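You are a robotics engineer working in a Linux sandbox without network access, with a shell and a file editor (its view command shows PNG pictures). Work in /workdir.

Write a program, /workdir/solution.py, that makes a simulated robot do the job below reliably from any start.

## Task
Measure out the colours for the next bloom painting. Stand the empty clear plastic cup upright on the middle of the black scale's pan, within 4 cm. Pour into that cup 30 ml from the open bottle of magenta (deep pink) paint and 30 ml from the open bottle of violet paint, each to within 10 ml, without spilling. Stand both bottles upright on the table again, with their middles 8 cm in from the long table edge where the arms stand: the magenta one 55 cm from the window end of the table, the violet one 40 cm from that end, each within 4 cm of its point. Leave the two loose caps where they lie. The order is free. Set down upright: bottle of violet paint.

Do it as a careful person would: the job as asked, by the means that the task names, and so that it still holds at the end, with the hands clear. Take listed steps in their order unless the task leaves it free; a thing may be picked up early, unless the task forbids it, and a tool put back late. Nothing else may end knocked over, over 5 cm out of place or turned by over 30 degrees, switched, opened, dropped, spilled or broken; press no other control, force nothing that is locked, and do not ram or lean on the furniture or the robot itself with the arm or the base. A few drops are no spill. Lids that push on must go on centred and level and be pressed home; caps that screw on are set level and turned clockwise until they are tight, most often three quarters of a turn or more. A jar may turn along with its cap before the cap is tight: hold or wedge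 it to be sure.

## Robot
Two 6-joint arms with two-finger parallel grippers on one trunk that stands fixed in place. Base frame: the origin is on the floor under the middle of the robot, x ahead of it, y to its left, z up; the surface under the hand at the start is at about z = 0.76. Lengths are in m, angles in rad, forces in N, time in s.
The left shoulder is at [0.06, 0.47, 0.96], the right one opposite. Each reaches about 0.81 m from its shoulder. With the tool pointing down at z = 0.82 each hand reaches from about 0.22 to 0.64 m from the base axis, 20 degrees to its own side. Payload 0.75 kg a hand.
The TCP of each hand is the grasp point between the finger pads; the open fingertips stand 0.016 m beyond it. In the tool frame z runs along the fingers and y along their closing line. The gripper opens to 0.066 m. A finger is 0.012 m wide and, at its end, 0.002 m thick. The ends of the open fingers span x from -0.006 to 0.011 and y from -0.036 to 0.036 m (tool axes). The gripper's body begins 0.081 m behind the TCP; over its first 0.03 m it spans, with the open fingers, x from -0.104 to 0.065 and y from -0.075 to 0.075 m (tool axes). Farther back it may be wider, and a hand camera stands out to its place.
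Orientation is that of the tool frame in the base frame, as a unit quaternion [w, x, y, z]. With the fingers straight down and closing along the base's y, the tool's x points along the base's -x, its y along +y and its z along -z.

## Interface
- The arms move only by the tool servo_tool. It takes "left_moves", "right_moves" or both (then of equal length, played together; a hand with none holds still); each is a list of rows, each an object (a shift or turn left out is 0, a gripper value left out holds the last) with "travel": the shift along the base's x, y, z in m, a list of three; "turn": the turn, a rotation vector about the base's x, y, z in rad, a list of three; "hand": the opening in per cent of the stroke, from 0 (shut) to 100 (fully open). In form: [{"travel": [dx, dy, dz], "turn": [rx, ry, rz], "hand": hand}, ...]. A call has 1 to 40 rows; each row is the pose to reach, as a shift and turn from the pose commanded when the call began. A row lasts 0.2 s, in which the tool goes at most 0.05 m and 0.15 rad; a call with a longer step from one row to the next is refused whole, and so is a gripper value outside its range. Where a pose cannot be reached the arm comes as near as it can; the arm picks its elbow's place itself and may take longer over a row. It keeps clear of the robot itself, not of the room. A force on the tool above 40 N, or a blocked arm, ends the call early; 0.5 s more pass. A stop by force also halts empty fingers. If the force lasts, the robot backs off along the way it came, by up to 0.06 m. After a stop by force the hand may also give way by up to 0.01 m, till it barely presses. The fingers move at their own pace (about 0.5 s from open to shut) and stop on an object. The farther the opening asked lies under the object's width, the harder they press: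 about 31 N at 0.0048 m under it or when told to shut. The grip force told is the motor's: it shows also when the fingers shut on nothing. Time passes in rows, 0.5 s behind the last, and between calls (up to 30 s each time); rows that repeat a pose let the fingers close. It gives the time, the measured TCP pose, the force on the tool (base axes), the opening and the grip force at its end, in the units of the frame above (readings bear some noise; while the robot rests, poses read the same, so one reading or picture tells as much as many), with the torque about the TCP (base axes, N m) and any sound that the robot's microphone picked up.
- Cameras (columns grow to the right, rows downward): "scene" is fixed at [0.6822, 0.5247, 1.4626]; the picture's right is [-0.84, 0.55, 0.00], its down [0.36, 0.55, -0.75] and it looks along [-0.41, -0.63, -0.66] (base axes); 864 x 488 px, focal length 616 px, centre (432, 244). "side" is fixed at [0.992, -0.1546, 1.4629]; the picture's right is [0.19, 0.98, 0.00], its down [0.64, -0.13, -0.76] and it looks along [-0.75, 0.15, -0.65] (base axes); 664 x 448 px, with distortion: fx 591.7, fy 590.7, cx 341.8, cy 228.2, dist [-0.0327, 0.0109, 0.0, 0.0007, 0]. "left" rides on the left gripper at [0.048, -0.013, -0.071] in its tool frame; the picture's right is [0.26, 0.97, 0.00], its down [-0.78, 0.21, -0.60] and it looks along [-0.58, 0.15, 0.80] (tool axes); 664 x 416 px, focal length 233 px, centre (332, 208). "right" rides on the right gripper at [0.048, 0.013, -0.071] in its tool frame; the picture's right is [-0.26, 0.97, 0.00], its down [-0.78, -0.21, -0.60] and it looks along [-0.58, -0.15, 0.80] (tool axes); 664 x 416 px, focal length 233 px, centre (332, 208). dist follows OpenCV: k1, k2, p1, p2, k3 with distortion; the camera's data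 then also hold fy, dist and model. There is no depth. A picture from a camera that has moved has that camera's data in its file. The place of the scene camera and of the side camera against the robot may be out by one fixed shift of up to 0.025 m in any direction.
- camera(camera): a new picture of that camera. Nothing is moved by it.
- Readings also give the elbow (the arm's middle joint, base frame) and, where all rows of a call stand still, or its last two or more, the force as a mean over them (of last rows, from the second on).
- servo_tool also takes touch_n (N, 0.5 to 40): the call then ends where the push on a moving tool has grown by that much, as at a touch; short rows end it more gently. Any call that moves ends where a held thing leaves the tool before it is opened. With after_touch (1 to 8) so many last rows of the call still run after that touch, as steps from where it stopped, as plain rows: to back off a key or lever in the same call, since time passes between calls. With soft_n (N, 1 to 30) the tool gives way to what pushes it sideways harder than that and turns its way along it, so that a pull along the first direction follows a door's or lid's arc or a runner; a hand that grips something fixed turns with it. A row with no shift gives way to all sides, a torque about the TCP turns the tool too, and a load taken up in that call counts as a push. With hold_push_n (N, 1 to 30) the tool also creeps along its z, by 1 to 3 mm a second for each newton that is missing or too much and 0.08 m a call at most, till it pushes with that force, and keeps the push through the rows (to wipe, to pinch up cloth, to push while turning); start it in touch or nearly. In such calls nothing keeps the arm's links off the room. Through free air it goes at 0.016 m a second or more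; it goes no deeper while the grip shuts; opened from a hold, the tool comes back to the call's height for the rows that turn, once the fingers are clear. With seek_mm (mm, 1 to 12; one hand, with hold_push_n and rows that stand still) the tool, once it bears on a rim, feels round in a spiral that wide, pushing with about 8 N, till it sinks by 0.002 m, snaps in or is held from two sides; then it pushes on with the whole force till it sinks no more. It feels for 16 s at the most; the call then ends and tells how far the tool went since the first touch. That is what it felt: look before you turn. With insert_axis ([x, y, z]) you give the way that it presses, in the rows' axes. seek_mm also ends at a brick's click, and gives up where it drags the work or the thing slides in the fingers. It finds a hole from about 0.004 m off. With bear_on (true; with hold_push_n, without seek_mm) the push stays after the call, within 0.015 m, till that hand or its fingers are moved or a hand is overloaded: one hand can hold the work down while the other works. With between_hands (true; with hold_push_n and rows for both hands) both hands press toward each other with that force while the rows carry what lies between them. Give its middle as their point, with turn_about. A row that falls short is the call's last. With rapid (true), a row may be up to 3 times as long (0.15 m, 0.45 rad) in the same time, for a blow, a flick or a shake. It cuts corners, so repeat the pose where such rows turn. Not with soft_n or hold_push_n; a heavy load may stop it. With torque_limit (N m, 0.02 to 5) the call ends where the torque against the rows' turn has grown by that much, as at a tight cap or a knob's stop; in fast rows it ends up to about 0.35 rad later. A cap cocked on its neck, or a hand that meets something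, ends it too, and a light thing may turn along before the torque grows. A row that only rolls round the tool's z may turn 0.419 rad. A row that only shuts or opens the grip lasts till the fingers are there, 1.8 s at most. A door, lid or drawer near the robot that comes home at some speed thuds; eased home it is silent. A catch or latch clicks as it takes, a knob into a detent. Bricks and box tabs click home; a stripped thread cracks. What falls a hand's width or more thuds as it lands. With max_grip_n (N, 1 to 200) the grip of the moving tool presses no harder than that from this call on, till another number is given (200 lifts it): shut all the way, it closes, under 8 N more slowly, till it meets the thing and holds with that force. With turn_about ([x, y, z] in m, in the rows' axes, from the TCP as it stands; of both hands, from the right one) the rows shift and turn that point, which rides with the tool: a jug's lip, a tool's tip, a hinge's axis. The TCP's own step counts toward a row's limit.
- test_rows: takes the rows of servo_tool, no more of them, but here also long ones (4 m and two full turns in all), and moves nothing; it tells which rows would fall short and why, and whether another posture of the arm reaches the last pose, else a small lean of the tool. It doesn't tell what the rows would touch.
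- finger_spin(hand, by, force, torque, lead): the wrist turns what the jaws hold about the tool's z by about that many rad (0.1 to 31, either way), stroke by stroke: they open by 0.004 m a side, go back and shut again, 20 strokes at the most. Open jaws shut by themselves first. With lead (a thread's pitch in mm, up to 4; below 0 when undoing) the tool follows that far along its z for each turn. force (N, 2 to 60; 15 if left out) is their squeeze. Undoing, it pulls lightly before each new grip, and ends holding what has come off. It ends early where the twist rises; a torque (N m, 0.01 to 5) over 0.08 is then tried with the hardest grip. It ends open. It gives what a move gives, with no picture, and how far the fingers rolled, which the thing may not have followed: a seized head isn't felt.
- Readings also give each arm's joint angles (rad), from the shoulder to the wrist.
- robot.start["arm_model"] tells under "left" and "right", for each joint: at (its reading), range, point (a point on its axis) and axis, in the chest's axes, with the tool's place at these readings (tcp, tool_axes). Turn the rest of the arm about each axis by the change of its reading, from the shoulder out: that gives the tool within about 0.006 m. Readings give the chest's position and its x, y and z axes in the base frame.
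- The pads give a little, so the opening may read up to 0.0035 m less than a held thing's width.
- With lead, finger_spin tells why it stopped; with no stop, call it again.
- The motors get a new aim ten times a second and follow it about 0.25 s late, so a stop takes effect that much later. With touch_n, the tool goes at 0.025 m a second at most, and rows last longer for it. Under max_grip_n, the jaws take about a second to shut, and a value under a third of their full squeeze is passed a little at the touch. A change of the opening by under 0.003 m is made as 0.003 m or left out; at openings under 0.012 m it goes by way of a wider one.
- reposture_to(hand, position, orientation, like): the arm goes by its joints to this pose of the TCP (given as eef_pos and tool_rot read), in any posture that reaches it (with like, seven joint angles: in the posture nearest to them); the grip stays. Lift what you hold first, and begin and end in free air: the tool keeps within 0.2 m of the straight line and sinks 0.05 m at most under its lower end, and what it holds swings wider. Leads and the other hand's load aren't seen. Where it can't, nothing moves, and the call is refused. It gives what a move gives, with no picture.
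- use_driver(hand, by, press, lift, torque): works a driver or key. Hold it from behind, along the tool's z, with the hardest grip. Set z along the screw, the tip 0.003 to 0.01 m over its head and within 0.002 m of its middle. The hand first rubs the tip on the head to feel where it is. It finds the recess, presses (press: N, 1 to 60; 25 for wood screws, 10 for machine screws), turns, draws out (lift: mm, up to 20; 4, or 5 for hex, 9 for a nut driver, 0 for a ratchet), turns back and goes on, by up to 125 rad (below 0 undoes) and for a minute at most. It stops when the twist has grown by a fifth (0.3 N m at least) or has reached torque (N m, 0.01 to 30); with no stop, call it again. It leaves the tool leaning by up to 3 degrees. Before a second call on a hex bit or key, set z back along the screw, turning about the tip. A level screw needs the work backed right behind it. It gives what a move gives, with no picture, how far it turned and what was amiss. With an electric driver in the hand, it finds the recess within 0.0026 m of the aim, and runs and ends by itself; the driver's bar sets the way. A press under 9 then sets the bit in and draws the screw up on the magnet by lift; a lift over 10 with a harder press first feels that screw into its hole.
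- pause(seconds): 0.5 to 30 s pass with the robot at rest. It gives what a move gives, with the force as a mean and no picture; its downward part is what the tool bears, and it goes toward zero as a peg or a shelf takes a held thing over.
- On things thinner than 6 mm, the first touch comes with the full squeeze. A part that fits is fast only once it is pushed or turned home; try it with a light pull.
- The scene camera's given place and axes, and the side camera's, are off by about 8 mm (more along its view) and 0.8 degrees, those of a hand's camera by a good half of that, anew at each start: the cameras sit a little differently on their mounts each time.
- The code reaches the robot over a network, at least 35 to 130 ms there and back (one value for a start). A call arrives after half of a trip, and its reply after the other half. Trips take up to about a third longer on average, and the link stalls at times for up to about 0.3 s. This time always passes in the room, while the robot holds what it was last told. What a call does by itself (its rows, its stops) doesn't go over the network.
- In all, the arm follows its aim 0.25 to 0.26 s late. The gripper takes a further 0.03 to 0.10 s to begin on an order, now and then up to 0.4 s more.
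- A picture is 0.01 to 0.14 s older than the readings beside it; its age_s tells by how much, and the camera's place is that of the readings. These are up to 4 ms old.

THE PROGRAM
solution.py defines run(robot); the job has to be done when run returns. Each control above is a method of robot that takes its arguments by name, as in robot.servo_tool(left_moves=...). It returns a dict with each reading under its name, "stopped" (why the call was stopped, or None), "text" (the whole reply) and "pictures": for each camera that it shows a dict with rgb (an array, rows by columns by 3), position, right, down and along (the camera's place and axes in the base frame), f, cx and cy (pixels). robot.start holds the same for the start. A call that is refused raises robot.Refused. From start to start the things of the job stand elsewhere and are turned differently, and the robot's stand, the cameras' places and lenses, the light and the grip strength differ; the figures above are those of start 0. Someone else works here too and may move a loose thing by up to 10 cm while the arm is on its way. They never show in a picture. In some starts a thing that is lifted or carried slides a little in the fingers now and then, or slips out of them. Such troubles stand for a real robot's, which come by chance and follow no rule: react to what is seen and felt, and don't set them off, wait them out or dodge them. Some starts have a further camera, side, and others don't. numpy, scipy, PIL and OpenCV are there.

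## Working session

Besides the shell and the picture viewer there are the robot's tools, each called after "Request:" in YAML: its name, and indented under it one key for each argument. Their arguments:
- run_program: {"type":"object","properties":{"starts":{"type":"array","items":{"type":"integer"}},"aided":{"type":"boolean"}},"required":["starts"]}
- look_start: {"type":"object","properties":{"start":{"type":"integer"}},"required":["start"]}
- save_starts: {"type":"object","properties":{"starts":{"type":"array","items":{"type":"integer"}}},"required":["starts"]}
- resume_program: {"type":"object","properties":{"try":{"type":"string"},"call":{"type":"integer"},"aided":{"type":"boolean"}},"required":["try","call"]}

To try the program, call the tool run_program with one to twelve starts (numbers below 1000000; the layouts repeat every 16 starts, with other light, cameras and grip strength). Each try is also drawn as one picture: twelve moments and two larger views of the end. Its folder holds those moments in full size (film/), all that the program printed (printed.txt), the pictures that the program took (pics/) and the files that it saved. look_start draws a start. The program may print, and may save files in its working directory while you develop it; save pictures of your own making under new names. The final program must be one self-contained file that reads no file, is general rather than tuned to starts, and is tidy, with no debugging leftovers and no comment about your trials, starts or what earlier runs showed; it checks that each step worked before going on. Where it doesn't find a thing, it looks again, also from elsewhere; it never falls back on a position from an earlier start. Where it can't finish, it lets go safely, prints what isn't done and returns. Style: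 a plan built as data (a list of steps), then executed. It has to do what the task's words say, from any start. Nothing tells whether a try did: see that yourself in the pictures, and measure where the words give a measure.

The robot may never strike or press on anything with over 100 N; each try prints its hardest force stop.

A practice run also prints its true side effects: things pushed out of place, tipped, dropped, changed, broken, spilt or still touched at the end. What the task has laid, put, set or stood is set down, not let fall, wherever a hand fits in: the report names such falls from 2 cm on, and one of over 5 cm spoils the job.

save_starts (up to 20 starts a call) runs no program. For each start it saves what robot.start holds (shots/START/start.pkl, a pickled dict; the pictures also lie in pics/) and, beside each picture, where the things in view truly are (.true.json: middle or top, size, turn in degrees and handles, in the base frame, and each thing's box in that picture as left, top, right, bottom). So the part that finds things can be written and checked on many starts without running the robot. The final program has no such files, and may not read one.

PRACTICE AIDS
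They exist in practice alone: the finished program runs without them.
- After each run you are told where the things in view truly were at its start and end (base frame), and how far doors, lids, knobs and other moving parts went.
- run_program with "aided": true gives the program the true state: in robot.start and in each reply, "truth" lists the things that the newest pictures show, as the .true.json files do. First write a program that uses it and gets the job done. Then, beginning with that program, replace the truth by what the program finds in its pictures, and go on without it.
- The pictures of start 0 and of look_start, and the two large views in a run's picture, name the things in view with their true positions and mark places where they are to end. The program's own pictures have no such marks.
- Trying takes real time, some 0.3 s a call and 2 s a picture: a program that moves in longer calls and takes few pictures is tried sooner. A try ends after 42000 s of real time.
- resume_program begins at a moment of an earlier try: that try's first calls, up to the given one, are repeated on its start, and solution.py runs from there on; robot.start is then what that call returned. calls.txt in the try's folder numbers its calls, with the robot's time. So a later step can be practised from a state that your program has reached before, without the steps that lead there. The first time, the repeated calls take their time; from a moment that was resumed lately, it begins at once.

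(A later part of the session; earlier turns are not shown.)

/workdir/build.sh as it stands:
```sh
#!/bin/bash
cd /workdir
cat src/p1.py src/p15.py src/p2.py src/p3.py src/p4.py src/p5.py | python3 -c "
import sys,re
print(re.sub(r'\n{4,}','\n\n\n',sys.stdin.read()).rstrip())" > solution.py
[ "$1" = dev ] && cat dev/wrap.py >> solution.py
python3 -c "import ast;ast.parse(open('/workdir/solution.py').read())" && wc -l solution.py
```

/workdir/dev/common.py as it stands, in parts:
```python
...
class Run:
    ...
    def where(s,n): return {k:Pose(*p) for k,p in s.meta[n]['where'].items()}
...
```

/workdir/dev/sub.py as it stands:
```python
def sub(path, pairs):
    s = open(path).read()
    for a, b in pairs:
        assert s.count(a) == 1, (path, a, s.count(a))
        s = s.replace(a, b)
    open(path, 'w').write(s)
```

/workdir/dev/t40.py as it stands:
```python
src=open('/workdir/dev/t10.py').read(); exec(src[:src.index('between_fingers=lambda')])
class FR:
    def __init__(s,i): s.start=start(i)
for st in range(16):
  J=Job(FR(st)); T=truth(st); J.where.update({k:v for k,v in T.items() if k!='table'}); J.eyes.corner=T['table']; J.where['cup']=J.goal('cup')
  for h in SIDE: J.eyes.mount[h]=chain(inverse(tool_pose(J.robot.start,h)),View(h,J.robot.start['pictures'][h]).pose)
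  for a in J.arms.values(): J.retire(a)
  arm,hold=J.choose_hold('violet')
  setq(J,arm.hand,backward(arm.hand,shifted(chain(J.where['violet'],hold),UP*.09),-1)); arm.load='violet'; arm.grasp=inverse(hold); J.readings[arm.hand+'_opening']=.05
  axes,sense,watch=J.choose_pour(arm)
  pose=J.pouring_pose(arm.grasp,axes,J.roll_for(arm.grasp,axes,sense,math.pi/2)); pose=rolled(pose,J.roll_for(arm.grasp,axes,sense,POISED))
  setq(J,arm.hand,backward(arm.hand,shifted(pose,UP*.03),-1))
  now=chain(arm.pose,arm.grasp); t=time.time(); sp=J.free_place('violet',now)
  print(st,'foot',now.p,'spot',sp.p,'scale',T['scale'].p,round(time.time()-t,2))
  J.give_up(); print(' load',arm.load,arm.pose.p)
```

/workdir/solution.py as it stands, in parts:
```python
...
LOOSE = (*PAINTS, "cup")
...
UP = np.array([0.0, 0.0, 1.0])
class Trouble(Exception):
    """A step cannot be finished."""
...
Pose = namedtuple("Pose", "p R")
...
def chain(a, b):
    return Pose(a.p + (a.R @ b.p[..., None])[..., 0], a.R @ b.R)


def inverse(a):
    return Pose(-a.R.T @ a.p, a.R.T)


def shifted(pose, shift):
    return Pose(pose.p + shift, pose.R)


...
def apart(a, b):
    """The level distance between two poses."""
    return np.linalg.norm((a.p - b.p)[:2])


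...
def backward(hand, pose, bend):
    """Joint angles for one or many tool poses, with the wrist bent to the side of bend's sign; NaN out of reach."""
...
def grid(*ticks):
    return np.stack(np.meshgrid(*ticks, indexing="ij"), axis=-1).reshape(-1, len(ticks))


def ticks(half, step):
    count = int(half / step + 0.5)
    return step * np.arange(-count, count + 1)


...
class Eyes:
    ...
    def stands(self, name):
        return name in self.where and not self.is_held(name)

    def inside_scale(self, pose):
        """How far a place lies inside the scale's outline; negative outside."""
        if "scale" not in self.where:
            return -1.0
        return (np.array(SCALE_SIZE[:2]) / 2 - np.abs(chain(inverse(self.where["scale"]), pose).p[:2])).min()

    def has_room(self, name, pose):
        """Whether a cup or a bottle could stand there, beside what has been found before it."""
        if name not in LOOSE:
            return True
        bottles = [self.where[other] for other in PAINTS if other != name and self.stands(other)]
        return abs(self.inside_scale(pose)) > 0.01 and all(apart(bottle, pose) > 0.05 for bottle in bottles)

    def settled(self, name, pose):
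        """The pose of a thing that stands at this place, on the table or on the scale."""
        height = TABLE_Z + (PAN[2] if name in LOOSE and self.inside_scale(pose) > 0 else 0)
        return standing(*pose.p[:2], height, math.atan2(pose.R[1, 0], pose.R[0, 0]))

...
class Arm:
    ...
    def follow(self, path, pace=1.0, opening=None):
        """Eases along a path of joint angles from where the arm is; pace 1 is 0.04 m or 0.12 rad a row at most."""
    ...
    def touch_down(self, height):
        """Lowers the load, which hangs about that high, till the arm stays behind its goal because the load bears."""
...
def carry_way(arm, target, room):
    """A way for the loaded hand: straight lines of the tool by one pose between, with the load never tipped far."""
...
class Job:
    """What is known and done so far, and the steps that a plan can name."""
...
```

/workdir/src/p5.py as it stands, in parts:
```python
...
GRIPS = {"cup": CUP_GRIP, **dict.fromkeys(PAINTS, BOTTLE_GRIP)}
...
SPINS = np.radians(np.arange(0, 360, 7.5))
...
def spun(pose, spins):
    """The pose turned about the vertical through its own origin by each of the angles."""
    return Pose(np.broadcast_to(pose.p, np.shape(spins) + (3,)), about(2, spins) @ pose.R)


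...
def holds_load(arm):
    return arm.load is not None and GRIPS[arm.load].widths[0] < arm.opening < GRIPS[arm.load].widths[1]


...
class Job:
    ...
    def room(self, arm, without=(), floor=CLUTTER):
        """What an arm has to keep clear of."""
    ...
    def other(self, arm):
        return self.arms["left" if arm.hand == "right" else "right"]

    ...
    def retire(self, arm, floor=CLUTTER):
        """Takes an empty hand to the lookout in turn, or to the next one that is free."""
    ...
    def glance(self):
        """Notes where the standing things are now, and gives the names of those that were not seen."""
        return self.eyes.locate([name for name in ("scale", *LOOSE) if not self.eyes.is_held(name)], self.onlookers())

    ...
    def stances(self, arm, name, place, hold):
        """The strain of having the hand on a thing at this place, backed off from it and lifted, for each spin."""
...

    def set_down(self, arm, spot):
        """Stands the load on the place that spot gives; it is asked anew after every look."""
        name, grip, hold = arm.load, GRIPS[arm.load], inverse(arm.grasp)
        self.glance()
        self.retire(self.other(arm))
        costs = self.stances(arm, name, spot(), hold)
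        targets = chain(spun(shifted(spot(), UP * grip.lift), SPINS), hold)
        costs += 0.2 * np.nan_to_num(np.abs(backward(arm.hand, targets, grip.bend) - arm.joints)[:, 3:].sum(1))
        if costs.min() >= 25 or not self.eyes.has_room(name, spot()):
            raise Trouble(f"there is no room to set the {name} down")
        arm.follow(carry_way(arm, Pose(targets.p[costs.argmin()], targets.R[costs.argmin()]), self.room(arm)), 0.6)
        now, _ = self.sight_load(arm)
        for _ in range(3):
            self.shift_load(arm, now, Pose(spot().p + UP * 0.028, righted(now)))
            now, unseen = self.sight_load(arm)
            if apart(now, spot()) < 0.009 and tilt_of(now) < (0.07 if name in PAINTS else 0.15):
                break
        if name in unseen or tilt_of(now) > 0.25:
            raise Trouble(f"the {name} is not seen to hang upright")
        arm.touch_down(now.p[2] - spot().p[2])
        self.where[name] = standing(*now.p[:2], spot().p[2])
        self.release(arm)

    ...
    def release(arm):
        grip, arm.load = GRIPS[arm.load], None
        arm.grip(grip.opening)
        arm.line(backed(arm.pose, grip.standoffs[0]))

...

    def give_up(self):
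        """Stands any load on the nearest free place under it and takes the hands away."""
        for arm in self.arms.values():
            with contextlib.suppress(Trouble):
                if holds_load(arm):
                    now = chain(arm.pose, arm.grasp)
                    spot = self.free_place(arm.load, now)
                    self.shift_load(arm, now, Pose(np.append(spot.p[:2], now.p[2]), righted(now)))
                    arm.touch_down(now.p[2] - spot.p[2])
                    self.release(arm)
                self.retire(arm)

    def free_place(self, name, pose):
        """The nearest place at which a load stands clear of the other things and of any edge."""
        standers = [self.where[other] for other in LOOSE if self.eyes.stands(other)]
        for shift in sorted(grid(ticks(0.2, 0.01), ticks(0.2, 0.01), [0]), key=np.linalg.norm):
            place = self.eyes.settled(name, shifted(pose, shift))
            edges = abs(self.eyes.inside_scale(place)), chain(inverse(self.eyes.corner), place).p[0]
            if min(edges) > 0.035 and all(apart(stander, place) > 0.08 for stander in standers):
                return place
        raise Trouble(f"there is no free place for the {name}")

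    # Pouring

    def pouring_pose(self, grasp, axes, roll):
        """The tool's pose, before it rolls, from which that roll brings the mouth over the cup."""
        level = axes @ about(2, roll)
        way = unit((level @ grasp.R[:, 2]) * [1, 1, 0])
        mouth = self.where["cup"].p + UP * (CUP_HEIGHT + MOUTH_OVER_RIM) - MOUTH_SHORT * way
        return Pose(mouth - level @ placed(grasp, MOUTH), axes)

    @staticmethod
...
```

View /workdir/runs/036_start412/film.png

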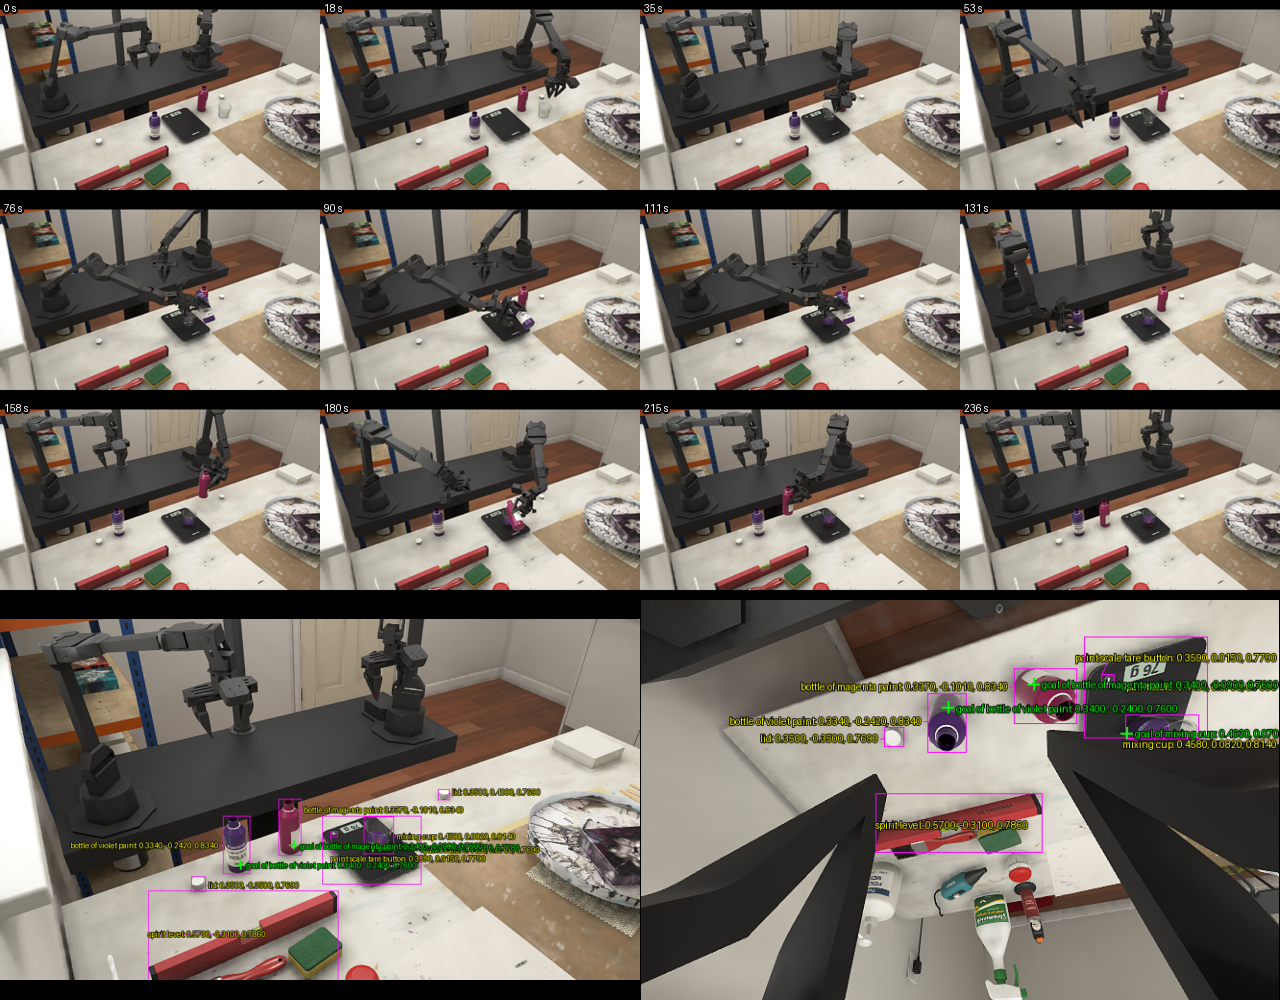

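```bash
cd /workdir && export OMP_NUM_THREADS=1 OPENBLAS_NUM_THREADS=1 && python3 - <<'EOF'
exec(open('dev/sub.py').read())
s=open('src/p5.py').read()
a=s.index('    def give_up(self):'); b=s.index('    # Pouring\n')
s=s[:a]+'''    def give_up(self):
        """Stands any load on the nearest free place, by the readings alone, and takes the hands away."""
        for arm in self.arms.values():
            with contextlib.suppress(Trouble):
                if holds_load(arm):
                    self.carry(arm, self.free_place(arm))
                    arm.touch_down(GRIPS[arm.load].lift)
                    self.release(arm)
                self.retire(arm)

    def free_place(self, arm):
        """The nearest place within reach at which the load stands clear of the other things and of any edge."""
        standers = [self.where[name] for name in LOOSE if self.eyes.stands(name)]
        for shift in sorted(grid(ticks(0.2, 0.02), ticks(0.2, 0.02), [0]), key=np.linalg.norm):
            place = self.eyes.settled(arm.load, shifted(chain(arm.pose, arm.grasp), shift))
            edges = abs(self.eyes.inside_scale(place)), chain(inverse(self.eyes.corner), place).p[0]
            is_clear = min(edges) > 0.035 and all(apart(stander, place) > 0.08 for stander in standers)
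            if is_clear and self.stances(arm, arm.load, place, inverse(arm.grasp)).min() < 10:
                return place
        raise Trouble(f"there is no free place for the {arm.load}")

'''+s[b:]
open('src/p5.py','w').write(s)
sub('src/p5.py',[('''    def set_down(self, arm, spot):
        """Stands the load on the place that spot gives; it is asked anew after every look."""
        name, grip, hold = arm.load, GRIPS[arm.load], inverse(arm.grasp)
        self.glance()
        self.retire(self.other(arm))
        costs = self.stances(arm, name, spot(), hold)
        targets = chain(spun(shifted(spot(), UP * grip.lift), SPINS), hold)
        costs += 0.2 * np.nan_to_num(np.abs(backward(arm.hand, targets, grip.bend) - arm.joints)[:, 3:].sum(1))
        if costs.min() >= 25 or not self.eyes.has_room(name, spot()):
            raise Trouble(f"there is no room to set the {name} down")
        arm.follow(carry_way(arm, Pose(targets.p[costs.argmin()], targets.R[costs.argmin()]), self.room(arm)), 0.6)
''','''    def carry(self, arm, place):
        """Brings the load upright over a place, turned as suits the arm."""
        name, grip, hold = arm.load, GRIPS[arm.load], inverse(arm.grasp)
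        costs = self.stances(arm, name, place, hold)
        targets = chain(spun(shifted(place, UP * grip.lift), SPINS), hold)
        costs += 0.2 * np.nan_to_num(np.abs(backward(arm.hand, targets, grip.bend) - arm.joints)[:, 3:].sum(1))
        if costs.min() >= 25 or not self.eyes.has_room(name, place):
            raise Trouble(f"there is no room to set the {name} down")
        arm.follow(carry_way(arm, Pose(targets.p[costs.argmin()], targets.R[costs.argmin()]), self.room(arm)), 0.6)

    def set_down(self, arm, spot):
        """Stands the load on the place that spot gives; it is asked anew after every look."""
        name = arm.load
        self.glance()
        self.retire(self.other(arm))
        self.carry(arm, spot())
''')])
s=open('dev/t40.py').read().replace("J.free_place('violet',now)","J.free_place(arm)"); open('dev/t40.py','w').write(s)
EOF
awk 'length>120' src/*.py; ./build.sh; md5sum solution.py; python3 dev/t40.py; python3 dev/lint.py
```

```text
1574 solution.py
990f1f544be9ee6eea64602f31c52f05  solution.py
0 foot [0.497 0.109 0.885] spot [0.497 0.109 0.76 ] scale [0.352 0.07  0.76 ] 0.0
 load None [ 0.28 -0.21  1.1 ]
1 foot [0.559 0.131 0.885] spot [0.559 0.091 0.76 ] scale [0.41  0.109 0.76 ] 0.02
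 load None [ 0.28 -0.21  1.1 ]
2 foot [0.534 0.109 0.885] spot [0.534 0.089 0.76 ] scale [0.389 0.07  0.76 ] 0.01
 load None [ 0.28 -0.21  1.1 ]
3 foot [0.559 0.125 0.885] spot [0.559 0.085 0.76 ] scale [0.41  0.103 0.76 ] 0.02
 load None [ 0.28 -0.21  1.1 ]
4 foot [0.454 0.125 0.885] spot [0.474 0.125 0.76 ] scale [0.315 0.07  0.76 ] 0.0
 load None [ 0.28 -0.21  1.1 ]
5 foot [0.599 0.075 0.885] spot [0.599 0.035 0.76 ] scale [0.448 0.07  0.76 ] 0.02
 load None [ 0.28 -0.21  1.1 ]
6 foot [0.559 0.123 0.885] spot [0.559 0.083 0.76 ] scale [0.41  0.101 0.76 ] 0.02
 load None [ 0.28 -0.21  1.1 ]
7 foot [0.539 0.054 0.885] spot [0.559 0.054 0.76 ] scale [0.41  0.127 0.76 ] 0.0
 load None [ 0.28 -0.21  1.1 ]
8 foot [0.539 0.04  0.885] spot [0.559 0.04  0.76 ] scale [0.41  0.113 0.76 ] 0.0
 load None [ 0.28 -0.21  1.1 ]
9 foot [0.559 0.132 0.885] spot [0.559 0.072 0.76 ] scale [0.41 0.11 0.76] 0.04
 load None [ 0.28 -0.21  1.1 ]
10 foot [0.559 0.128 0.885] spot [0.559 0.088 0.76 ] scale [0.41  0.106 0.76 ] 0.02
 load None [ 0.28 -0.21  1.1 ]
11 foot [0.539 0.041 0.885] spot [0.559 0.041 0.76 ] scale [0.41  0.114 0.76 ] 0.0
 load None [ 0.28 -0.21  1.1 ]
12 foot [0.596 0.075 0.885] spot [0.596 0.035 0.76 ] scale [0.445 0.07  0.76 ] 0.02
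 load None [ 0.28 -0.21  1.1 ]
13 foot [0.513 0.109 0.885] spot [0.513 0.089 0.76 ] scale [0.368 0.07  0.76 ] 0.01
 load None [ 0.28 -0.21  1.1 ]
14 foot [0.559 0.125 0.885] spot [0.559 0.085 0.76 ] scale [0.41  0.103 0.76 ] 0.02
 load None [ 0.28 -0.21  1.1 ]
15 foot [0.559 0.06  0.885] spot [0.559 0.06  0.76 ] scale [0.41  0.038 0.76 ] 0.0
 load None [ 0.28 -0.21  1.1 ]
unused local rings angles
unused local between_fingers view
unused local between_fingers gap
unused local cells pose
unused local searches yaw
unused local agreed self
unused local agreed centre
unused local near radius
unused local expect_load views
unused local locate closer
unused local send base
unused local follow at
unused local room without
unused local stances room
unused local stances opening
unused globals {'run', 'LABEL_TOP'}
Trouble unused methods []
View unused methods []
Eyes unused methods []
Gauge unused methods []
Arm unused methods []
Job unused methods ['pick', 'place', 'pour']
stored only set()
```

```bash
cd /workdir && cp solution.py dev/solution_037.py && cat >> solution.py <<'EOF'

ROUNDS = 2
def _fail(*a, **k):
    raise Trouble("forced fault")
Job.dose = _fail
Job.unload = _fail
EOF
md5sum solution.py
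```

```text
9d27f74f81a30da310e970a175f97991  solution.py
```

Request:
run_program:
  starts: [1]
  aided: true

```text
start 1: the program ran to its end; ended at 115 s after 104 calls; force stops 0; side effects: none; picture: runs/037_start1/film.png
truly, at the start (base frame, m): mixing cup middle [0.371, 0.276, 0.796], turned -84.0 degrees; paint scale pan top [0.428, 0.109, 0.778], turned -90.0 degrees; bottle of magenta paint middle [0.42, 0.384, 0.834], turned -99.0 degrees; front of the table top [0.39, -0.17, 0.76], turned -90.0 degrees; bottle of violet paint middle [0.446, -0.071, 0.834], turned -151.0 degrees; lid middle [0.35, 0.4, 0.769], turned -90.0 degrees; paint scale tare button middle [0.324, 0.054, 0.779], slid to -0.0 (shut 0.0, open 0.002); paint scale middle [0.41, 0.109, 0.769], turned -90.0 degrees; lid middle [0.35, -0.35, 0.769], turned -90.0 degrees; spirit level middle [0.535, -0.271, 0.786], turned -90.0 degrees
truly, at the end (base frame, m): mixing cup middle [0.423, 0.111, 0.814], turned -71.0 degrees; paint scale pan top [0.428, 0.109, 0.778], turned -90.0 degrees; bottle of magenta paint middle [0.42, 0.384, 0.834], turned -99.0 degrees; front of the table top [0.39, -0.17, 0.76], turned -90.0 degrees; bottle of violet paint middle [0.566, 0.078, 0.834], turned -155.0 degrees; paint scale tare button middle [0.324, 0.054, 0.779], slid to -0.0 (shut 0.0, open 0.002); paint scale middle [0.41, 0.109, 0.769], turned -90.0 degrees; lid middle [0.35, -0.35, 0.769], turned -90.0 degrees; spirit level middle [0.535, -0.271, 0.786], turned -90.0 degrees; lid middle [0.35, 0.4, 0.769], turned -90.0 degrees
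truly, parts that move: paint scale tare button slides from 0 (shut) to 2 (open) mm: -0 at the start, -0 to -0 on the way, -0 at the end; dial turns from 0 (shut) to 355 (open) degrees: 0 at the start, 0 to 0 on the way, 0 at the end; blower switch slides from 0 (shut) to 14 (open) mm: 0 at the start, 0 to 0 on the way, 0 at the end; paint tray turns from 0 (shut) to 360 (open) degrees: 0 at the start, 0 to 0 on the way, 0 at the end; gas knob of the torch turns from 0 (shut) to 90 (open) degrees: 0 at the start, 0 to 0 on the way, 0 at the end; igniter of the torch slides from 0 (shut) to 4 (open) mm: -0 at the start, -0 to -0 on the way, -0 at the end
Trouble: forced fault.
Trouble: the right hand still holds the violet.
Not done: pick the violet, pour the violet, place the violet, pick the magenta, pour the magenta, place the magenta
```

```bash
cd /workdir && ./build.sh && md5sum solution.py dev/solution_037.py && ls runs | tail -3
```

```text
1574 solution.py
990f1f544be9ee6eea64602f31c52f05  solution.py
990f1f544be9ee6eea64602f31c52f05  dev/solution_037.py
035_start415
036_start412
037_start1
```

Request:
run_program:
  starts: [508,513,514,515,516,517,518,519,521,522,525,526]

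```text
start 508: the program ran to its end; ended at 244 s after 424 calls; force stops 0; side effects: none; picture: runs/038_start508/film.png
truly, at the start (base frame, m): mixing cup middle [0.484, 0.293, 0.796], turned 99.0 degrees; paint scale pan top [0.463, 0.07, 0.778], turned -90.0 degrees; bottle of magenta paint middle [0.379, 0.228, 0.834], turned -146.0 degrees; front of the table top [0.39, -0.17, 0.76], turned -90.0 degrees; bottle of violet paint middle [0.443, -0.103, 0.834], turned 66.0 degrees; paint scale tare button middle [0.359, 0.015, 0.779], slid to -0.0 (shut 0.0, open 0.002); paint scale middle [0.445, 0.07, 0.769], turned -90.0 degrees; lid middle [0.35, 0.4, 0.769], turned -90.0 degrees; lid middle [0.35, -0.35, 0.769], turned -90.0 degrees; spirit level middle [0.57, -0.31, 0.786], turned -90.0 degrees; sponge middle [0.66, -0.21, 0.776]
truly, at the end (base frame, m): mixing cup middle [0.469, 0.079, 0.814], turned 76.0 degrees; paint scale pan top [0.463, 0.07, 0.778], turned -90.0 degrees; bottle of magenta paint middle [0.337, -0.094, 0.834], turned -168.0 degrees; front of the table top [0.39, -0.17, 0.76], turned -90.0 degrees; bottle of violet paint middle [0.336, -0.235, 0.834], turned 82.0 degrees; lid middle [0.35, -0.35, 0.769], turned -90.0 degrees; lid middle [0.35, 0.4, 0.769], turned -90.0 degrees; paint scale tare button middle [0.359, 0.015, 0.779], slid to -0.0 (shut 0.0, open 0.002); paint scale middle [0.445, 0.07, 0.769], turned -90.0 degrees; spirit level middle [0.57, -0.31, 0.786], turned -90.0 degrees
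truly, parts that move: paint scale tare button slides from 0 (shut) to 2 (open) mm: -0 at the start, -0 to -0 on the way, -0 at the end; paint tray turns from 0 (shut) to 360 (open) degrees: 0 at the start, 0 to 0 on the way, 0 at the end; dial turns from 0 (shut) to 355 (open) degrees: 0 at the start, 0 to 0 on the way, 0 at the end; medium pump slides from 0 (shut) to 13 (open) mm: -0 at the start, -0 to -0 on the way, -0 at the end; blower switch slides from 0 (shut) to 14 (open) mm: 0 at the start, 0 to 0 on the way, 0 at the end; gas knob of the torch turns from 0 (shut) to 90 (open) degrees: 0 at the start, 0 to 0 on the way, 0 at the end; igniter of the torch slides from 0 (shut) to 4 (open) mm: -0 at the start, -0 to -0 on the way, -0 at the end
Done: 34 g of violet, 35 g of magenta in the cup.

start 513: the program ran to its end; ended at 238 s after 398 calls; force stops 0; side effects: none; picture: runs/038_start513/film.png
truly, at the start (base frame, m): mixing cup middle [0.371, 0.276, 0.796], turned -84.0 degrees; paint scale pan top [0.428, 0.109, 0.778], turned -90.0 degrees; bottle of magenta paint middle [0.42, 0.384, 0.834], turned -99.0 degrees; front of the table top [0.39, -0.17, 0.76], turned -90.0 degrees; bottle of violet paint middle [0.446, -0.071, 0.834], turned -151.0 degrees; paint scale middle [0.41, 0.109, 0.769], turned -90.0 degrees; paint scale tare button middle [0.324, 0.054, 0.779], slid to -0.0 (shut 0.0, open 0.002); lid middle [0.35, 0.4, 0.769], turned -90.0 degrees; lid middle [0.35, -0.35, 0.769], turned -90.0 degrees; spirit level middle [0.535, -0.271, 0.786], turned -90.0 degrees
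truly, at the end (base frame, m): mixing cup middle [0.425, 0.113, 0.814], turned -82.0 degrees; paint scale pan top [0.428, 0.109, 0.778], turned -90.0 degrees; bottle of magenta paint middle [0.341, -0.095, 0.834], turned -138.0 degrees; front of the table top [0.39, -0.17, 0.76], turned -90.0 degrees; bottle of violet paint middle [0.338, -0.233, 0.834], turned 157.0 degrees; paint scale tare button middle [0.324, 0.054, 0.779], slid to -0.0 (shut 0.0, open 0.002); lid middle [0.35, -0.35, 0.769], turned -90.0 degrees; paint scale middle [0.41, 0.109, 0.769], turned -90.0 degrees; lid middle [0.35, 0.4, 0.769], turned -90.0 degrees; spirit level middle [0.535, -0.271, 0.786], turned -90.0 degrees
truly, parts that move: paint scale tare button slides from 0 (shut) to 2 (open) mm: -0 at the start, -0 to -0 on the way, -0 at the end; dial turns from 0 (shut) to 355 (open) degrees: 0 at the start, 0 to 0 on the way, 0 at the end; blower switch slides from 0 (shut) to 14 (open) mm: 0 at the start, 0 to 0 on the way, 0 at the end; paint tray turns from 0 (shut) to 360 (open) degrees: 0 at the start, 0 to 0 on the way, 0 at the end
Done: 34 g of violet, 34 g of magenta in the cup.

start 514: the program ran to its end; ended at 244 s after 391 calls; force stops 0; side effects: none; picture: runs/038_start514/film.png
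truly, at the start (base frame, m): mixing cup middle [0.438, 0.222, 0.796], turned -170.0 degrees; paint scale pan top [0.407, 0.07, 0.778], turned -90.0 degrees; bottle of magenta paint middle [0.263, 0.259, 0.834], turned 25.0 degrees; front of the table top [0.34, -0.17, 0.76], turned -90.0 degrees; bottle of violet paint middle [0.432, -0.181, 0.834], turned -27.0 degrees; paint scale tare button middle [0.303, 0.015, 0.779], slid to -0.0 (shut 0.0, open 0.002); paint scale middle [0.389, 0.07, 0.769], turned -90.0 degrees; lid middle [0.3, -0.35, 0.769], turned -90.0 degrees; spirit level middle [0.514, -0.31, 0.786], turned -90.0 degrees; sponge middle [0.61, -0.21, 0.776]; lid middle [0.3, 0.4, 0.769], turned -90.0 degrees
truly, at the end (base frame, m): mixing cup middle [0.408, 0.071, 0.814], turned -179.0 degrees; paint scale pan top [0.407, 0.07, 0.778], turned -90.0 degrees; bottle of magenta paint middle [0.292, -0.099, 0.834], turned 30.0 degrees; front of the table top [0.34, -0.17, 0.76], turned -90.0 degrees; bottle of violet paint middle [0.283, -0.245, 0.834], turned -17.0 degrees; lid middle [0.3, -0.35, 0.769], turned -90.0 degrees; paint scale middle [0.389, 0.07, 0.769], turned -90.0 degrees; paint scale tare button middle [0.303, 0.015, 0.779], slid to -0.0 (shut 0.0, open 0.002); lid middle [0.3, 0.4, 0.769], turned -90.0 degrees; spirit level middle [0.514, -0.31, 0.786], turned -90.0 degrees
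truly, parts that move: paint scale tare button slides from 0 (shut) to 2 (open) mm: -0 at the start, -0 to -0 on the way, -0 at the end; dial turns from 0 (shut) to 355 (open) degrees: 0 at the start, 0 to 0 on the way, 0 at the end; blower switch slides from 0 (shut) to 14 (open) mm: 0 at the start, 0 to 0 on the way, 0 at the end; medium pump slides from 0 (shut) to 13 (open) mm: -0 at the start, -0 to -0 on the way, -0 at the end; gas knob of the torch turns from 0 (shut) to 90 (open) degrees: 0 at the start, 0 to 0 on the way, 0 at the end; spray cleaner trigger turns from 0 (shut) to 20 (open) degrees: -0 at the start, -0 to -0 on the way, -0 at the end; paint tray turns from 0 (shut) to 360 (open) degrees: 0 at the start, 0 to 0 on the way, 0 at the end; igniter of the torch slides from 0 (shut) to 4 (open) mm: -0 at the start, -0 to -0 on the way, -0 at the end
Done: 36 g of violet, 34 g of magenta in the cup.

start 515: the program ran to its end; ended at 251 s after 341 calls; force stops 0; side effects: none; picture: runs/038_start515/film.png
truly, at the start (base frame, m): mixing cup middle [0.416, 0.318, 0.796], turned 83.0 degrees; paint scale pan top [0.428, 0.103, 0.778], turned -90.0 degrees; bottle of magenta paint middle [0.296, 0.318, 0.834], turned -73.0 degrees; front of the table top [0.39, -0.17, 0.76], turned -90.0 degrees; bottle of violet paint middle [0.415, -0.127, 0.834], turned 161.0 degrees; lid middle [0.35, 0.4, 0.769], turned -90.0 degrees; paint scale tare button middle [0.324, 0.048, 0.779], slid to -0.0 (shut 0.0, open 0.002); paint scale middle [0.41, 0.103, 0.769], turned -90.0 degrees; lid middle [0.35, -0.35, 0.769], turned -90.0 degrees; spirit level middle [0.535, -0.277, 0.786], turned -90.0 degrees
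truly, at the end (base frame, m): mixing cup middle [0.429, 0.11, 0.814], turned 44.0 degrees; paint scale pan top [0.428, 0.103, 0.778], turned -90.0 degrees; bottle of magenta paint middle [0.336, -0.079, 0.834], turned -88.0 degrees; front of the table top [0.39, -0.17, 0.76], turned -90.0 degrees; bottle of violet paint middle [0.338, -0.221, 0.834], turned 115.0 degrees; paint scale tare button middle [0.324, 0.048, 0.779], slid to -0.0 (shut 0.0, open 0.002); lid middle [0.35, -0.35, 0.769], turned -90.0 degrees; paint scale middle [0.41, 0.103, 0.769], turned -90.0 degrees; lid middle [0.35, 0.4, 0.769], turned -90.0 degrees; spirit level middle [0.535, -0.277, 0.786], turned -90.0 degrees
truly, parts that move: paint scale tare button slides from 0 (shut) to 2 (open) mm: -0 at the start, -0 to -0 on the way, -0 at the end; paint tray turns from 0 (shut) to 360 (open) degrees: 0 at the start, 0 to 0 on the way, 0 at the end; dial turns from 0 (shut) to 355 (open) degrees: 0 at the start, 0 to 0 on the way, 0 at the end; medium pump slides from 0 (shut) to 13 (open) mm: -0 at the start, -0 to -0 on the way, -0 at the end
Done: 34 g of violet, 34 g of magenta in the cup.

start 516: the program ran to its end; ended at 280 s after 430 calls; force stops 0; side effects: none; picture: runs/038_start516/film.png
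truly, at the start (base frame, m): mixing cup middle [0.438, 0.212, 0.796], turned 96.0 degrees; paint scale pan top [0.333, 0.07, 0.778], turned -90.0 degrees; bottle of magenta paint middle [0.352, 0.333, 0.834], turned -67.0 degrees; front of the table top [0.34, -0.17, 0.76], turned -90.0 degrees; bottle of violet paint middle [0.367, -0.23, 0.834], turned 59.0 degrees; paint scale tare button middle [0.229, 0.015, 0.779], slid to -0.0 (shut 0.0, open 0.002); paint scale middle [0.315, 0.07, 0.769], turned -90.0 degrees; lid middle [0.3, 0.4, 0.769], turned -90.0 degrees; spirit level middle [0.44, -0.31, 0.786], turned -90.0 degrees; lid middle [0.3, -0.35, 0.769], turned -90.0 degrees
truly, at the end (base frame, m): mixing cup middle [0.339, 0.072, 0.814], turned 61.0 degrees; paint scale pan top [0.333, 0.07, 0.778], turned -90.0 degrees; bottle of magenta paint middle [0.284, -0.09, 0.834], turned -105.0 degrees; front of the table top [0.34, -0.17, 0.76], turned -90.0 degrees; bottle of violet paint middle [0.283, -0.23, 0.834], turned 67.0 degrees; lid middle [0.3, -0.35, 0.769], turned -90.0 degrees; lid middle [0.3, 0.4, 0.769], turned -90.0 degrees; spirit level middle [0.44, -0.31, 0.786], turned -90.0 degrees; paint scale middle [0.315, 0.07, 0.769], turned -90.0 degrees; flat brush middle [0.59, -0.38, 0.768], turned -90.0 degrees; medium pump middle [0.651, -0.56, 0.939], slid to -0.0 (shut 0.0, open 0.013); paint scale tare button middle [0.229, 0.015, 0.779], slid to -0.0 (shut 0.0, open 0.002)
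truly, parts that move: paint scale tare button slides from 0 (shut) to 2 (open) mm: -0 at the start, -0 to -0 on the way, -0 at the end; paint tray turns from 0 (shut) to 360 (open) degrees: 0 at the start, 0 to 0 on the way, 0 at the end; medium pump slides from 0 (shut) to 13 (open) mm: -0 at the start, -0 to -0 on the way, -0 at the end; blower switch slides from 0 (shut) to 14 (open) mm: 0 at the start, 0 to 0 on the way, 0 at the end; dial turns from 0 (shut) to 355 (open) degrees: 0 at the start, 0 to 0 on the way, 0 at the end; gas knob of the torch turns from 0 (shut) to 90 (open) degrees: 0 at the start, 0 to 0 on the way, 0 at the end; igniter of the torch slides from 0 (shut) to 4 (open) mm: -0 at the start, -0 to -0 on the way, -0 at the end
Trouble: the cup is not where it was.
Done: 34 g of violet, 34 g of magenta in the cup.

start 517: the program ran to its end; ended at 246 s after 358 calls; force stops 0; side effects: none; picture: runs/038_start517/film.png
truly, at the start (base frame, m): mixing cup middle [0.502, 0.252, 0.796], turned -78.0 degrees; paint scale pan top [0.466, 0.07, 0.778], turned -90.0 degrees; bottle of magenta paint middle [0.285, 0.171, 0.834], turned 112.0 degrees; front of the table top [0.39, -0.17, 0.76], turned -90.0 degrees; bottle of violet paint middle [0.425, -0.163, 0.834], turned 56.0 degrees; paint scale tare button middle [0.362, 0.015, 0.779], slid to -0.0 (shut 0.0, open 0.002); lid middle [0.35, 0.4, 0.769], turned -90.0 degrees; paint scale middle [0.448, 0.07, 0.769], turned -90.0 degrees; lid middle [0.35, -0.35, 0.769], turned -90.0 degrees; spirit level middle [0.573, -0.31, 0.786], turned -90.0 degrees; sponge middle [0.66, -0.21, 0.776]
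truly, at the end (base frame, m): mixing cup middle [0.462, 0.07, 0.814], turned -91.0 degrees; paint scale pan top [0.466, 0.07, 0.778], turned -90.0 degrees; bottle of magenta paint middle [0.339, -0.092, 0.834], turned 116.0 degrees; front of the table top [0.39, -0.17, 0.76], turned -90.0 degrees; bottle of violet paint middle [0.335, -0.233, 0.834], turned 71.0 degrees; lid middle [0.35, -0.35, 0.769], turned -90.0 degrees; paint scale tare button middle [0.362, 0.015, 0.779], slid to -0.0 (shut 0.0, open 0.002); lid middle [0.35, 0.4, 0.769], turned -90.0 degrees; paint scale middle [0.448, 0.07, 0.769], turned -90.0 degrees; spirit level middle [0.573, -0.31, 0.786], turned -90.0 degrees
truly, parts that move: paint scale tare button slides from 0 (shut) to 2 (open) mm: -0 at the start, -0 to -0 on the way, -0 at the end; paint tray turns from 0 (shut) to 360 (open) degrees: 0 at the start, 0 to 0 on the way, 0 at the end; dial turns from 0 (shut) to 355 (open) degrees: 0 at the start, 0 to 0 on the way, 0 at the end; medium pump slides from 0 (shut) to 13 (open) mm: -0 at the start, -0 to -0 on the way, -0 at the end; blower switch slides from 0 (shut) to 14 (open) mm: 0 at the start, 0 to 0 on the way, 0 at the end; gas knob of the torch turns from 0 (shut) to 90 (open) degrees: 0 at the start, 0 to 0 on the way, 0 at the end; igniter of the torch slides from 0 (shut) to 4 (open) mm: -0 at the start, -0 to -0 on the way, -0 at the end
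Done: 35 g of violet, 33 g of magenta in the cup.

start 518: the program ran to its end; ended at 242 s after 414 calls; force stops 0; side effects: none; picture: runs/038_start518/film.png
truly, at the start (base frame, m): mixing cup middle [0.411, 0.298, 0.796], turned -91.0 degrees; paint scale pan top [0.428, 0.101, 0.778], turned -90.0 degrees; bottle of magenta paint middle [0.302, 0.279, 0.834], turned -96.0 degrees; front of the table top [0.39, -0.17, 0.76], turned -90.0 degrees; bottle of violet paint middle [0.468, -0.217, 0.834], turned -86.0 degrees; paint scale tare button middle [0.324, 0.046, 0.779], slid to -0.0 (shut 0.0, open 0.002); paint scale middle [0.41, 0.101, 0.769], turned -90.0 degrees; lid middle [0.35, 0.4, 0.769], turned -90.0 degrees; spirit level middle [0.535, -0.279, 0.786], turned -90.0 degrees; lid middle [0.35, -0.35, 0.769], turned -90.0 degrees; sponge middle [0.66, -0.21, 0.776]
truly, at the end (base frame, m): mixing cup middle [0.422, 0.102, 0.814], turned -118.0 degrees; paint scale pan top [0.428, 0.101, 0.778], turned -90.0 degrees; bottle of magenta paint middle [0.332, -0.095, 0.834], turned -109.0 degrees; front of the table top [0.39, -0.17, 0.76], turned -90.0 degrees; bottle of violet paint middle [0.333, -0.236, 0.834], turned -63.0 degrees; paint scale tare button middle [0.324, 0.046, 0.779], slid to -0.0 (shut 0.0, open 0.002); paint scale middle [0.41, 0.101, 0.769], turned -90.0 degrees; lid middle [0.35, -0.35, 0.769], turned -90.0 degrees; lid middle [0.35, 0.4, 0.769], turned -90.0 degrees; spirit level middle [0.535, -0.279, 0.786], turned -90.0 degrees
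truly, parts that move: paint scale tare button slides from 0 (shut) to 2 (open) mm: -0 at the start, -0 to -0 on the way, -0 at the end; paint tray turns from 0 (shut) to 360 (open) degrees: 0 at the start, 0 to 0 on the way, 0 at the end; medium pump slides from 0 (shut) to 13 (open) mm: -0 at the start, -0 to -0 on the way, -0 at the end; blower switch slides from 0 (shut) to 14 (open) mm: 0 at the start, 0 to 0 on the way, 0 at the end; dial turns from 0 (shut) to 355 (open) degrees: 0 at the start, 0 to 0 on the way, 0 at the end; gas knob of the torch turns from 0 (shut) to 90 (open) degrees: 0 at the start, 0 to 0 on the way, 0 at the end
Done: 35 g of violet, 37 g of magenta in the cup.

start 519: the program ran to its end; ended at 238 s after 366 calls; force stops 0; side effects: none; picture: runs/038_start519/film.png
truly, at the start (base frame, m): mixing cup middle [0.513, 0.265, 0.796], turned -173.0 degrees; paint scale pan top [0.428, 0.127, 0.778], turned -90.0 degrees; bottle of magenta paint middle [0.445, 0.38, 0.834], turned 115.0 degrees; front of the table top [0.39, -0.17, 0.76], turned -90.0 degrees; bottle of violet paint middle [0.413, -0.137, 0.834], turned -178.0 degrees; paint scale tare button middle [0.324, 0.072, 0.779], slid to -0.0 (shut 0.0, open 0.002); paint scale middle [0.41, 0.127, 0.769], turned -90.0 degrees; lid middle [0.35, 0.4, 0.769], turned -90.0 degrees; spirit level middle [0.535, -0.253, 0.786], turned -90.0 degrees; lid middle [0.35, -0.35, 0.769], turned -90.0 degrees; sponge middle [0.66, -0.21, 0.776]
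truly, at the end (base frame, m): mixing cup middle [0.422, 0.126, 0.814], turned 173.0 degrees; paint scale pan top [0.428, 0.127, 0.778], turned -90.0 degrees; bottle of magenta paint middle [0.335, -0.091, 0.834], turned 75.0 degrees; front of the table top [0.39, -0.17, 0.76], turned -90.0 degrees; bottle of violet paint middle [0.337, -0.237, 0.834], turned 67.0 degrees; paint scale tare button middle [0.324, 0.072, 0.779], slid to -0.0 (shut 0.0, open 0.002); paint scale middle [0.41, 0.127, 0.769], turned -90.0 degrees; lid middle [0.35, -0.35, 0.769], turned -90.0 degrees; lid middle [0.35, 0.4, 0.769], turned -90.0 degrees; spirit level middle [0.535, -0.253, 0.786], turned -90.0 degrees
truly, parts that move: paint scale tare button slides from 0 (shut) to 2 (open) mm: -0 at the start, -0 to -0 on the way, -0 at the end; paint tray turns from 0 (shut) to 360 (open) degrees: 0 at the start, 0 to 0 on the way, 0 at the end; dial turns from 0 (shut) to 355 (open) degrees: 0 at the start, 0 to 0 on the way, 0 at the end; medium pump slides from 0 (shut) to 13 (open) mm: -0 at the start, -0 to -0 on the way, -0 at the end
Done: 35 g of violet, 34 g of magenta in the cup.

start 521: the program ran to its end; ended at 230 s after 357 calls; force stops 0; side effects: none; picture: runs/038_start521/film.png
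truly, at the start (base frame, m): mixing cup middle [0.494, 0.313, 0.796], turned 14.0 degrees; paint scale pan top [0.428, 0.11, 0.778], turned -90.0 degrees; bottle of magenta paint middle [0.352, 0.32, 0.834], turned 96.0 degrees; front of the table top [0.39, -0.17, 0.76], turned -90.0 degrees; bottle of violet paint middle [0.45, -0.166, 0.834], turned 128.0 degrees; paint scale tare button middle [0.324, 0.055, 0.779], slid to -0.0 (shut 0.0, open 0.002); paint scale middle [0.41, 0.11, 0.769], turned -90.0 degrees; spirit level middle [0.535, -0.27, 0.786], turned -90.0 degrees; lid middle [0.35, -0.35, 0.769], turned -90.0 degrees; lid middle [0.35, 0.4, 0.769], turned -90.0 degrees; sponge middle [0.66, -0.21, 0.776]
truly, at the end (base frame, m): mixing cup middle [0.426, 0.108, 0.814], turned -4.0 degrees; paint scale pan top [0.428, 0.11, 0.778], turned -90.0 degrees; bottle of magenta paint middle [0.337, -0.095, 0.834], turned 67.0 degrees; front of the table top [0.39, -0.17, 0.76], turned -90.0 degrees; bottle of violet paint middle [0.332, -0.241, 0.834], turned 159.0 degrees; paint scale tare button middle [0.324, 0.055, 0.779], slid to -0.0 (shut 0.0, open 0.002); lid middle [0.35, -0.35, 0.769], turned -90.0 degrees; paint scale middle [0.41, 0.11, 0.769], turned -90.0 degrees; lid middle [0.35, 0.4, 0.769], turned -90.0 degrees; spirit level middle [0.535, -0.27, 0.786], turned -90.0 degrees
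truly, parts that move: paint scale tare button slides from 0 (shut) to 2 (open) mm: -0 at the start, -0 to -0 on the way, -0 at the end; paint tray turns from 0 (shut) to 360 (open) degrees: 0 at the start, 0 to 0 on the way, 0 at the end; dial turns from 0 (shut) to 355 (open) degrees: 0 at the start, 0 to 0 on the way, 0 at the end; medium pump slides from 0 (shut) to 13 (open) mm: -0 at the start, -0 to -0 on the way, -0 at the end; blower switch slides from 0 (shut) to 14 (open) mm: 0 at the start, 0 to 0 on the way, 0 at the end
Done: 35 g of violet, 35 g of magenta in the cup.

start 522: the program ran to its end; ended at 244 s after 390 calls; force stops 0; side effects: none; picture: runs/038_start522/film.png
truly, at the start (base frame, m): mixing cup middle [0.483, 0.334, 0.796], turned 27.0 degrees; paint scale pan top [0.428, 0.106, 0.778], turned -90.0 degrees; bottle of magenta paint middle [0.292, 0.341, 0.834], turned 175.0 degrees; front of the table top [0.39, -0.17, 0.76], turned -90.0 degrees; bottle of violet paint middle [0.442, -0.101, 0.834], turned 152.0 degrees; paint scale tare button middle [0.324, 0.051, 0.779], slid to -0.0 (shut 0.0, open 0.002); paint scale middle [0.41, 0.106, 0.769], turned -90.0 degrees; lid middle [0.35, 0.4, 0.769], turned -90.0 degrees; spirit level middle [0.535, -0.274, 0.786], turned -90.0 degrees; lid middle [0.35, -0.35, 0.769], turned -90.0 degrees; sponge middle [0.66, -0.21, 0.776]
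truly, at the end (base frame, m): mixing cup middle [0.425, 0.115, 0.814], turned -8.0 degrees; paint scale pan top [0.428, 0.106, 0.778], turned -90.0 degrees; bottle of magenta paint middle [0.334, -0.095, 0.834], turned 154.0 degrees; front of the table top [0.39, -0.17, 0.76], turned -90.0 degrees; bottle of violet paint middle [0.336, -0.239, 0.834], turned 36.0 degrees; paint scale tare button middle [0.324, 0.051, 0.779], slid to -0.0 (shut 0.0, open 0.002); lid middle [0.35, -0.35, 0.769], turned -90.0 degrees; paint scale middle [0.41, 0.106, 0.769], turned -90.0 degrees; lid middle [0.35, 0.4, 0.769], turned -90.0 degrees; spirit level middle [0.535, -0.274, 0.786], turned -90.0 degrees
truly, parts that move: paint scale tare button slides from 0 (shut) to 2 (open) mm: -0 at the start, -0 to -0 on the way, -0 at the end; paint tray turns from 0 (shut) to 360 (open) degrees: 0 at the start, 0 to 0 on the way, 0 at the end; dial turns from 0 (shut) to 355 (open) degrees: 0 at the start, 0 to 0 on the way, 0 at the end; blower switch slides from 0 (shut) to 14 (open) mm: 0 at the start, 0 to 0 on the way, 0 at the end
Done: 37 g of violet, 34 g of magenta in the cup.

start 525: the program ran to its end; ended at 353 s after 468 calls; force stops 0; side effects: none; picture: runs/038_start525/film.png
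truly, at the start (base frame, m): mixing cup middle [0.458, 0.366, 0.796], turned -82.0 degrees; paint scale pan top [0.386, 0.07, 0.778], turned -90.0 degrees; bottle of magenta paint middle [0.338, 0.257, 0.834], turned -94.0 degrees; front of the table top [0.39, -0.17, 0.76], turned -90.0 degrees; bottle of violet paint middle [0.384, -0.167, 0.834], turned -37.0 degrees; paint scale tare button middle [0.282, 0.015, 0.779], slid to -0.0 (shut 0.0, open 0.002); lid middle [0.35, 0.4, 0.769], turned -90.0 degrees; paint scale middle [0.368, 0.07, 0.769], turned -90.0 degrees; lid middle [0.35, -0.35, 0.769], turned -90.0 degrees; spirit level middle [0.493, -0.31, 0.786], turned -90.0 degrees
truly, at the end (base frame, m): mixing cup middle [0.38, 0.076, 0.814], turned -136.0 degrees; paint scale pan top [0.386, 0.07, 0.778], turned -90.0 degrees; bottle of magenta paint middle [0.34, -0.081, 0.834], turned 179.0 degrees; front of the table top [0.39, -0.17, 0.76], turned -90.0 degrees; bottle of violet paint middle [0.337, -0.229, 0.834], turned -34.0 degrees; paint scale middle [0.368, 0.07, 0.769], turned -90.0 degrees; paint scale tare button middle [0.282, 0.015, 0.779], slid to -0.0 (shut 0.0, open 0.002); spirit level middle [0.493, -0.31, 0.786], turned -90.0 degrees; lid middle [0.35, -0.35, 0.769], turned -90.0 degrees; lid middle [0.35, 0.4, 0.769], turned -90.0 degrees
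truly, parts that move: paint scale tare button slides from 0 (shut) to 2 (open) mm: -0 at the start, -0 to -0 on the way, -0 at the end; paint tray turns from 0 (shut) to 360 (open) degrees: 0 at the start, 0 to 0 on the way, 0 at the end; medium pump slides from 0 (shut) to 13 (open) mm: -0 at the start, -0 to -0 on the way, -0 at the end; dial turns from 0 (shut) to 355 (open) degrees: 0 at the start, 0 to 0 on the way, 0 at the end; blower switch slides from 0 (shut) to 14 (open) mm: 0 at the start, 0 to 0 on the way, 0 at the end
Trouble: the cup is not where it was.
Trouble: the violet has slid in the fingers.
Done: 32 g of violet, 34 g of magenta in the cup.

start 526: the program ran to its end; ended at 568 s after 584 calls; force stops 4, the hardest at 44 N; side effects: none; picture: runs/038_start526/film.png
truly, at the start (base frame, m): mixing cup middle [0.487, 0.401, 0.796], turned -36.0 degrees; paint scale pan top [0.428, 0.103, 0.778], turned -90.0 degrees; bottle of magenta paint middle [0.482, 0.271, 0.834], turned -120.0 degrees; front of the table top [0.39, -0.17, 0.76], turned -90.0 degrees; bottle of violet paint middle [0.397, -0.176, 0.834], turned 68.0 degrees; paint scale tare button middle [0.324, 0.048, 0.779], slid to -0.0 (shut 0.0, open 0.002); paint scale middle [0.41, 0.103, 0.769], turned -90.0 degrees; spirit level middle [0.535, -0.277, 0.786], turned -90.0 degrees; lid middle [0.35, 0.4, 0.769], turned -90.0 degrees; lid middle [0.35, -0.35, 0.769], turned -90.0 degrees; sponge middle [0.66, -0.21, 0.776]
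truly, at the end (base frame, m): mixing cup middle [0.422, 0.123, 0.814], turned -86.0 degrees; paint scale pan top [0.428, 0.103, 0.778], turned -90.0 degrees; bottle of magenta paint middle [0.348, -0.085, 0.834], turned -154.0 degrees; front of the table top [0.39, -0.17, 0.76], turned -90.0 degrees; bottle of violet paint middle [0.337, -0.231, 0.834], turned -34.0 degrees; lid middle [0.35, -0.35, 0.769], turned -90.0 degrees; paint scale tare button middle [0.324, 0.048, 0.779], slid to -0.0 (shut 0.0, open 0.002); paint scale middle [0.41, 0.103, 0.769], turned -90.0 degrees; lid middle [0.35, 0.4, 0.769], turned -90.0 degrees; spirit level middle [0.535, -0.277, 0.786], turned -90.0 degrees
truly, parts that move: paint scale tare button slides from 0 (shut) to 2 (open) mm: -0 at the start, -0 to -0 on the way, -0 at the end; paint tray turns from 0 (shut) to 360 (open) degrees: 0 at the start, 0 to 0 on the way, 0 at the end; medium pump slides from 0 (shut) to 13 (open) mm: -0 at the start, -0 to -0 on the way, -0 at the end; dial turns from 0 (shut) to 355 (open) degrees: 0 at the start, 0 to 0 on the way, 0 at the end; blower switch slides from 0 (shut) to 14 (open) mm: 0 at the start, 0 to 0 on the way, 0 at the end
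Trouble: the left arm stopped short: stopped in row 9 (left hand): the held thing left the tool; the commanded pose is now the measured one.
Trouble: the cup is not on the middle of the pan.
Trouble: the left hand still holds the magenta.
Trouble: the left arm stopped short: stopped in row 4 (left hand): the force on the tool passed its limit at 41 N (the readings are from after the stop); the commanded pose is now the measured one.
Trouble: the left arm stopped short: stopped in row 4 (left hand): the force on the tool passed its limit at 40 N (the readings are from after the stop); the commanded pose is now the measured one.
Trouble: the cup is not held.
Trouble: the cup is not held.
Trouble: the left arm stopped short: stopped in row 1 (left hand): the force on the tool passed its limit at 40 N (the readings are from after the stop); the commanded pose is now the measured one.
Trouble: the left arm stopped short: stopped in row 5 (left hand): the force on the tool passed its limit at 44 N (the readings are from after the stop); the commanded pose is now the measured one.
Trouble: the cup is not held.
Trouble: the cup is not held.
Trouble: the cup is not held.
Not done: pick the cup, place the cup, pick the magenta, pour the magenta, place the magenta
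```

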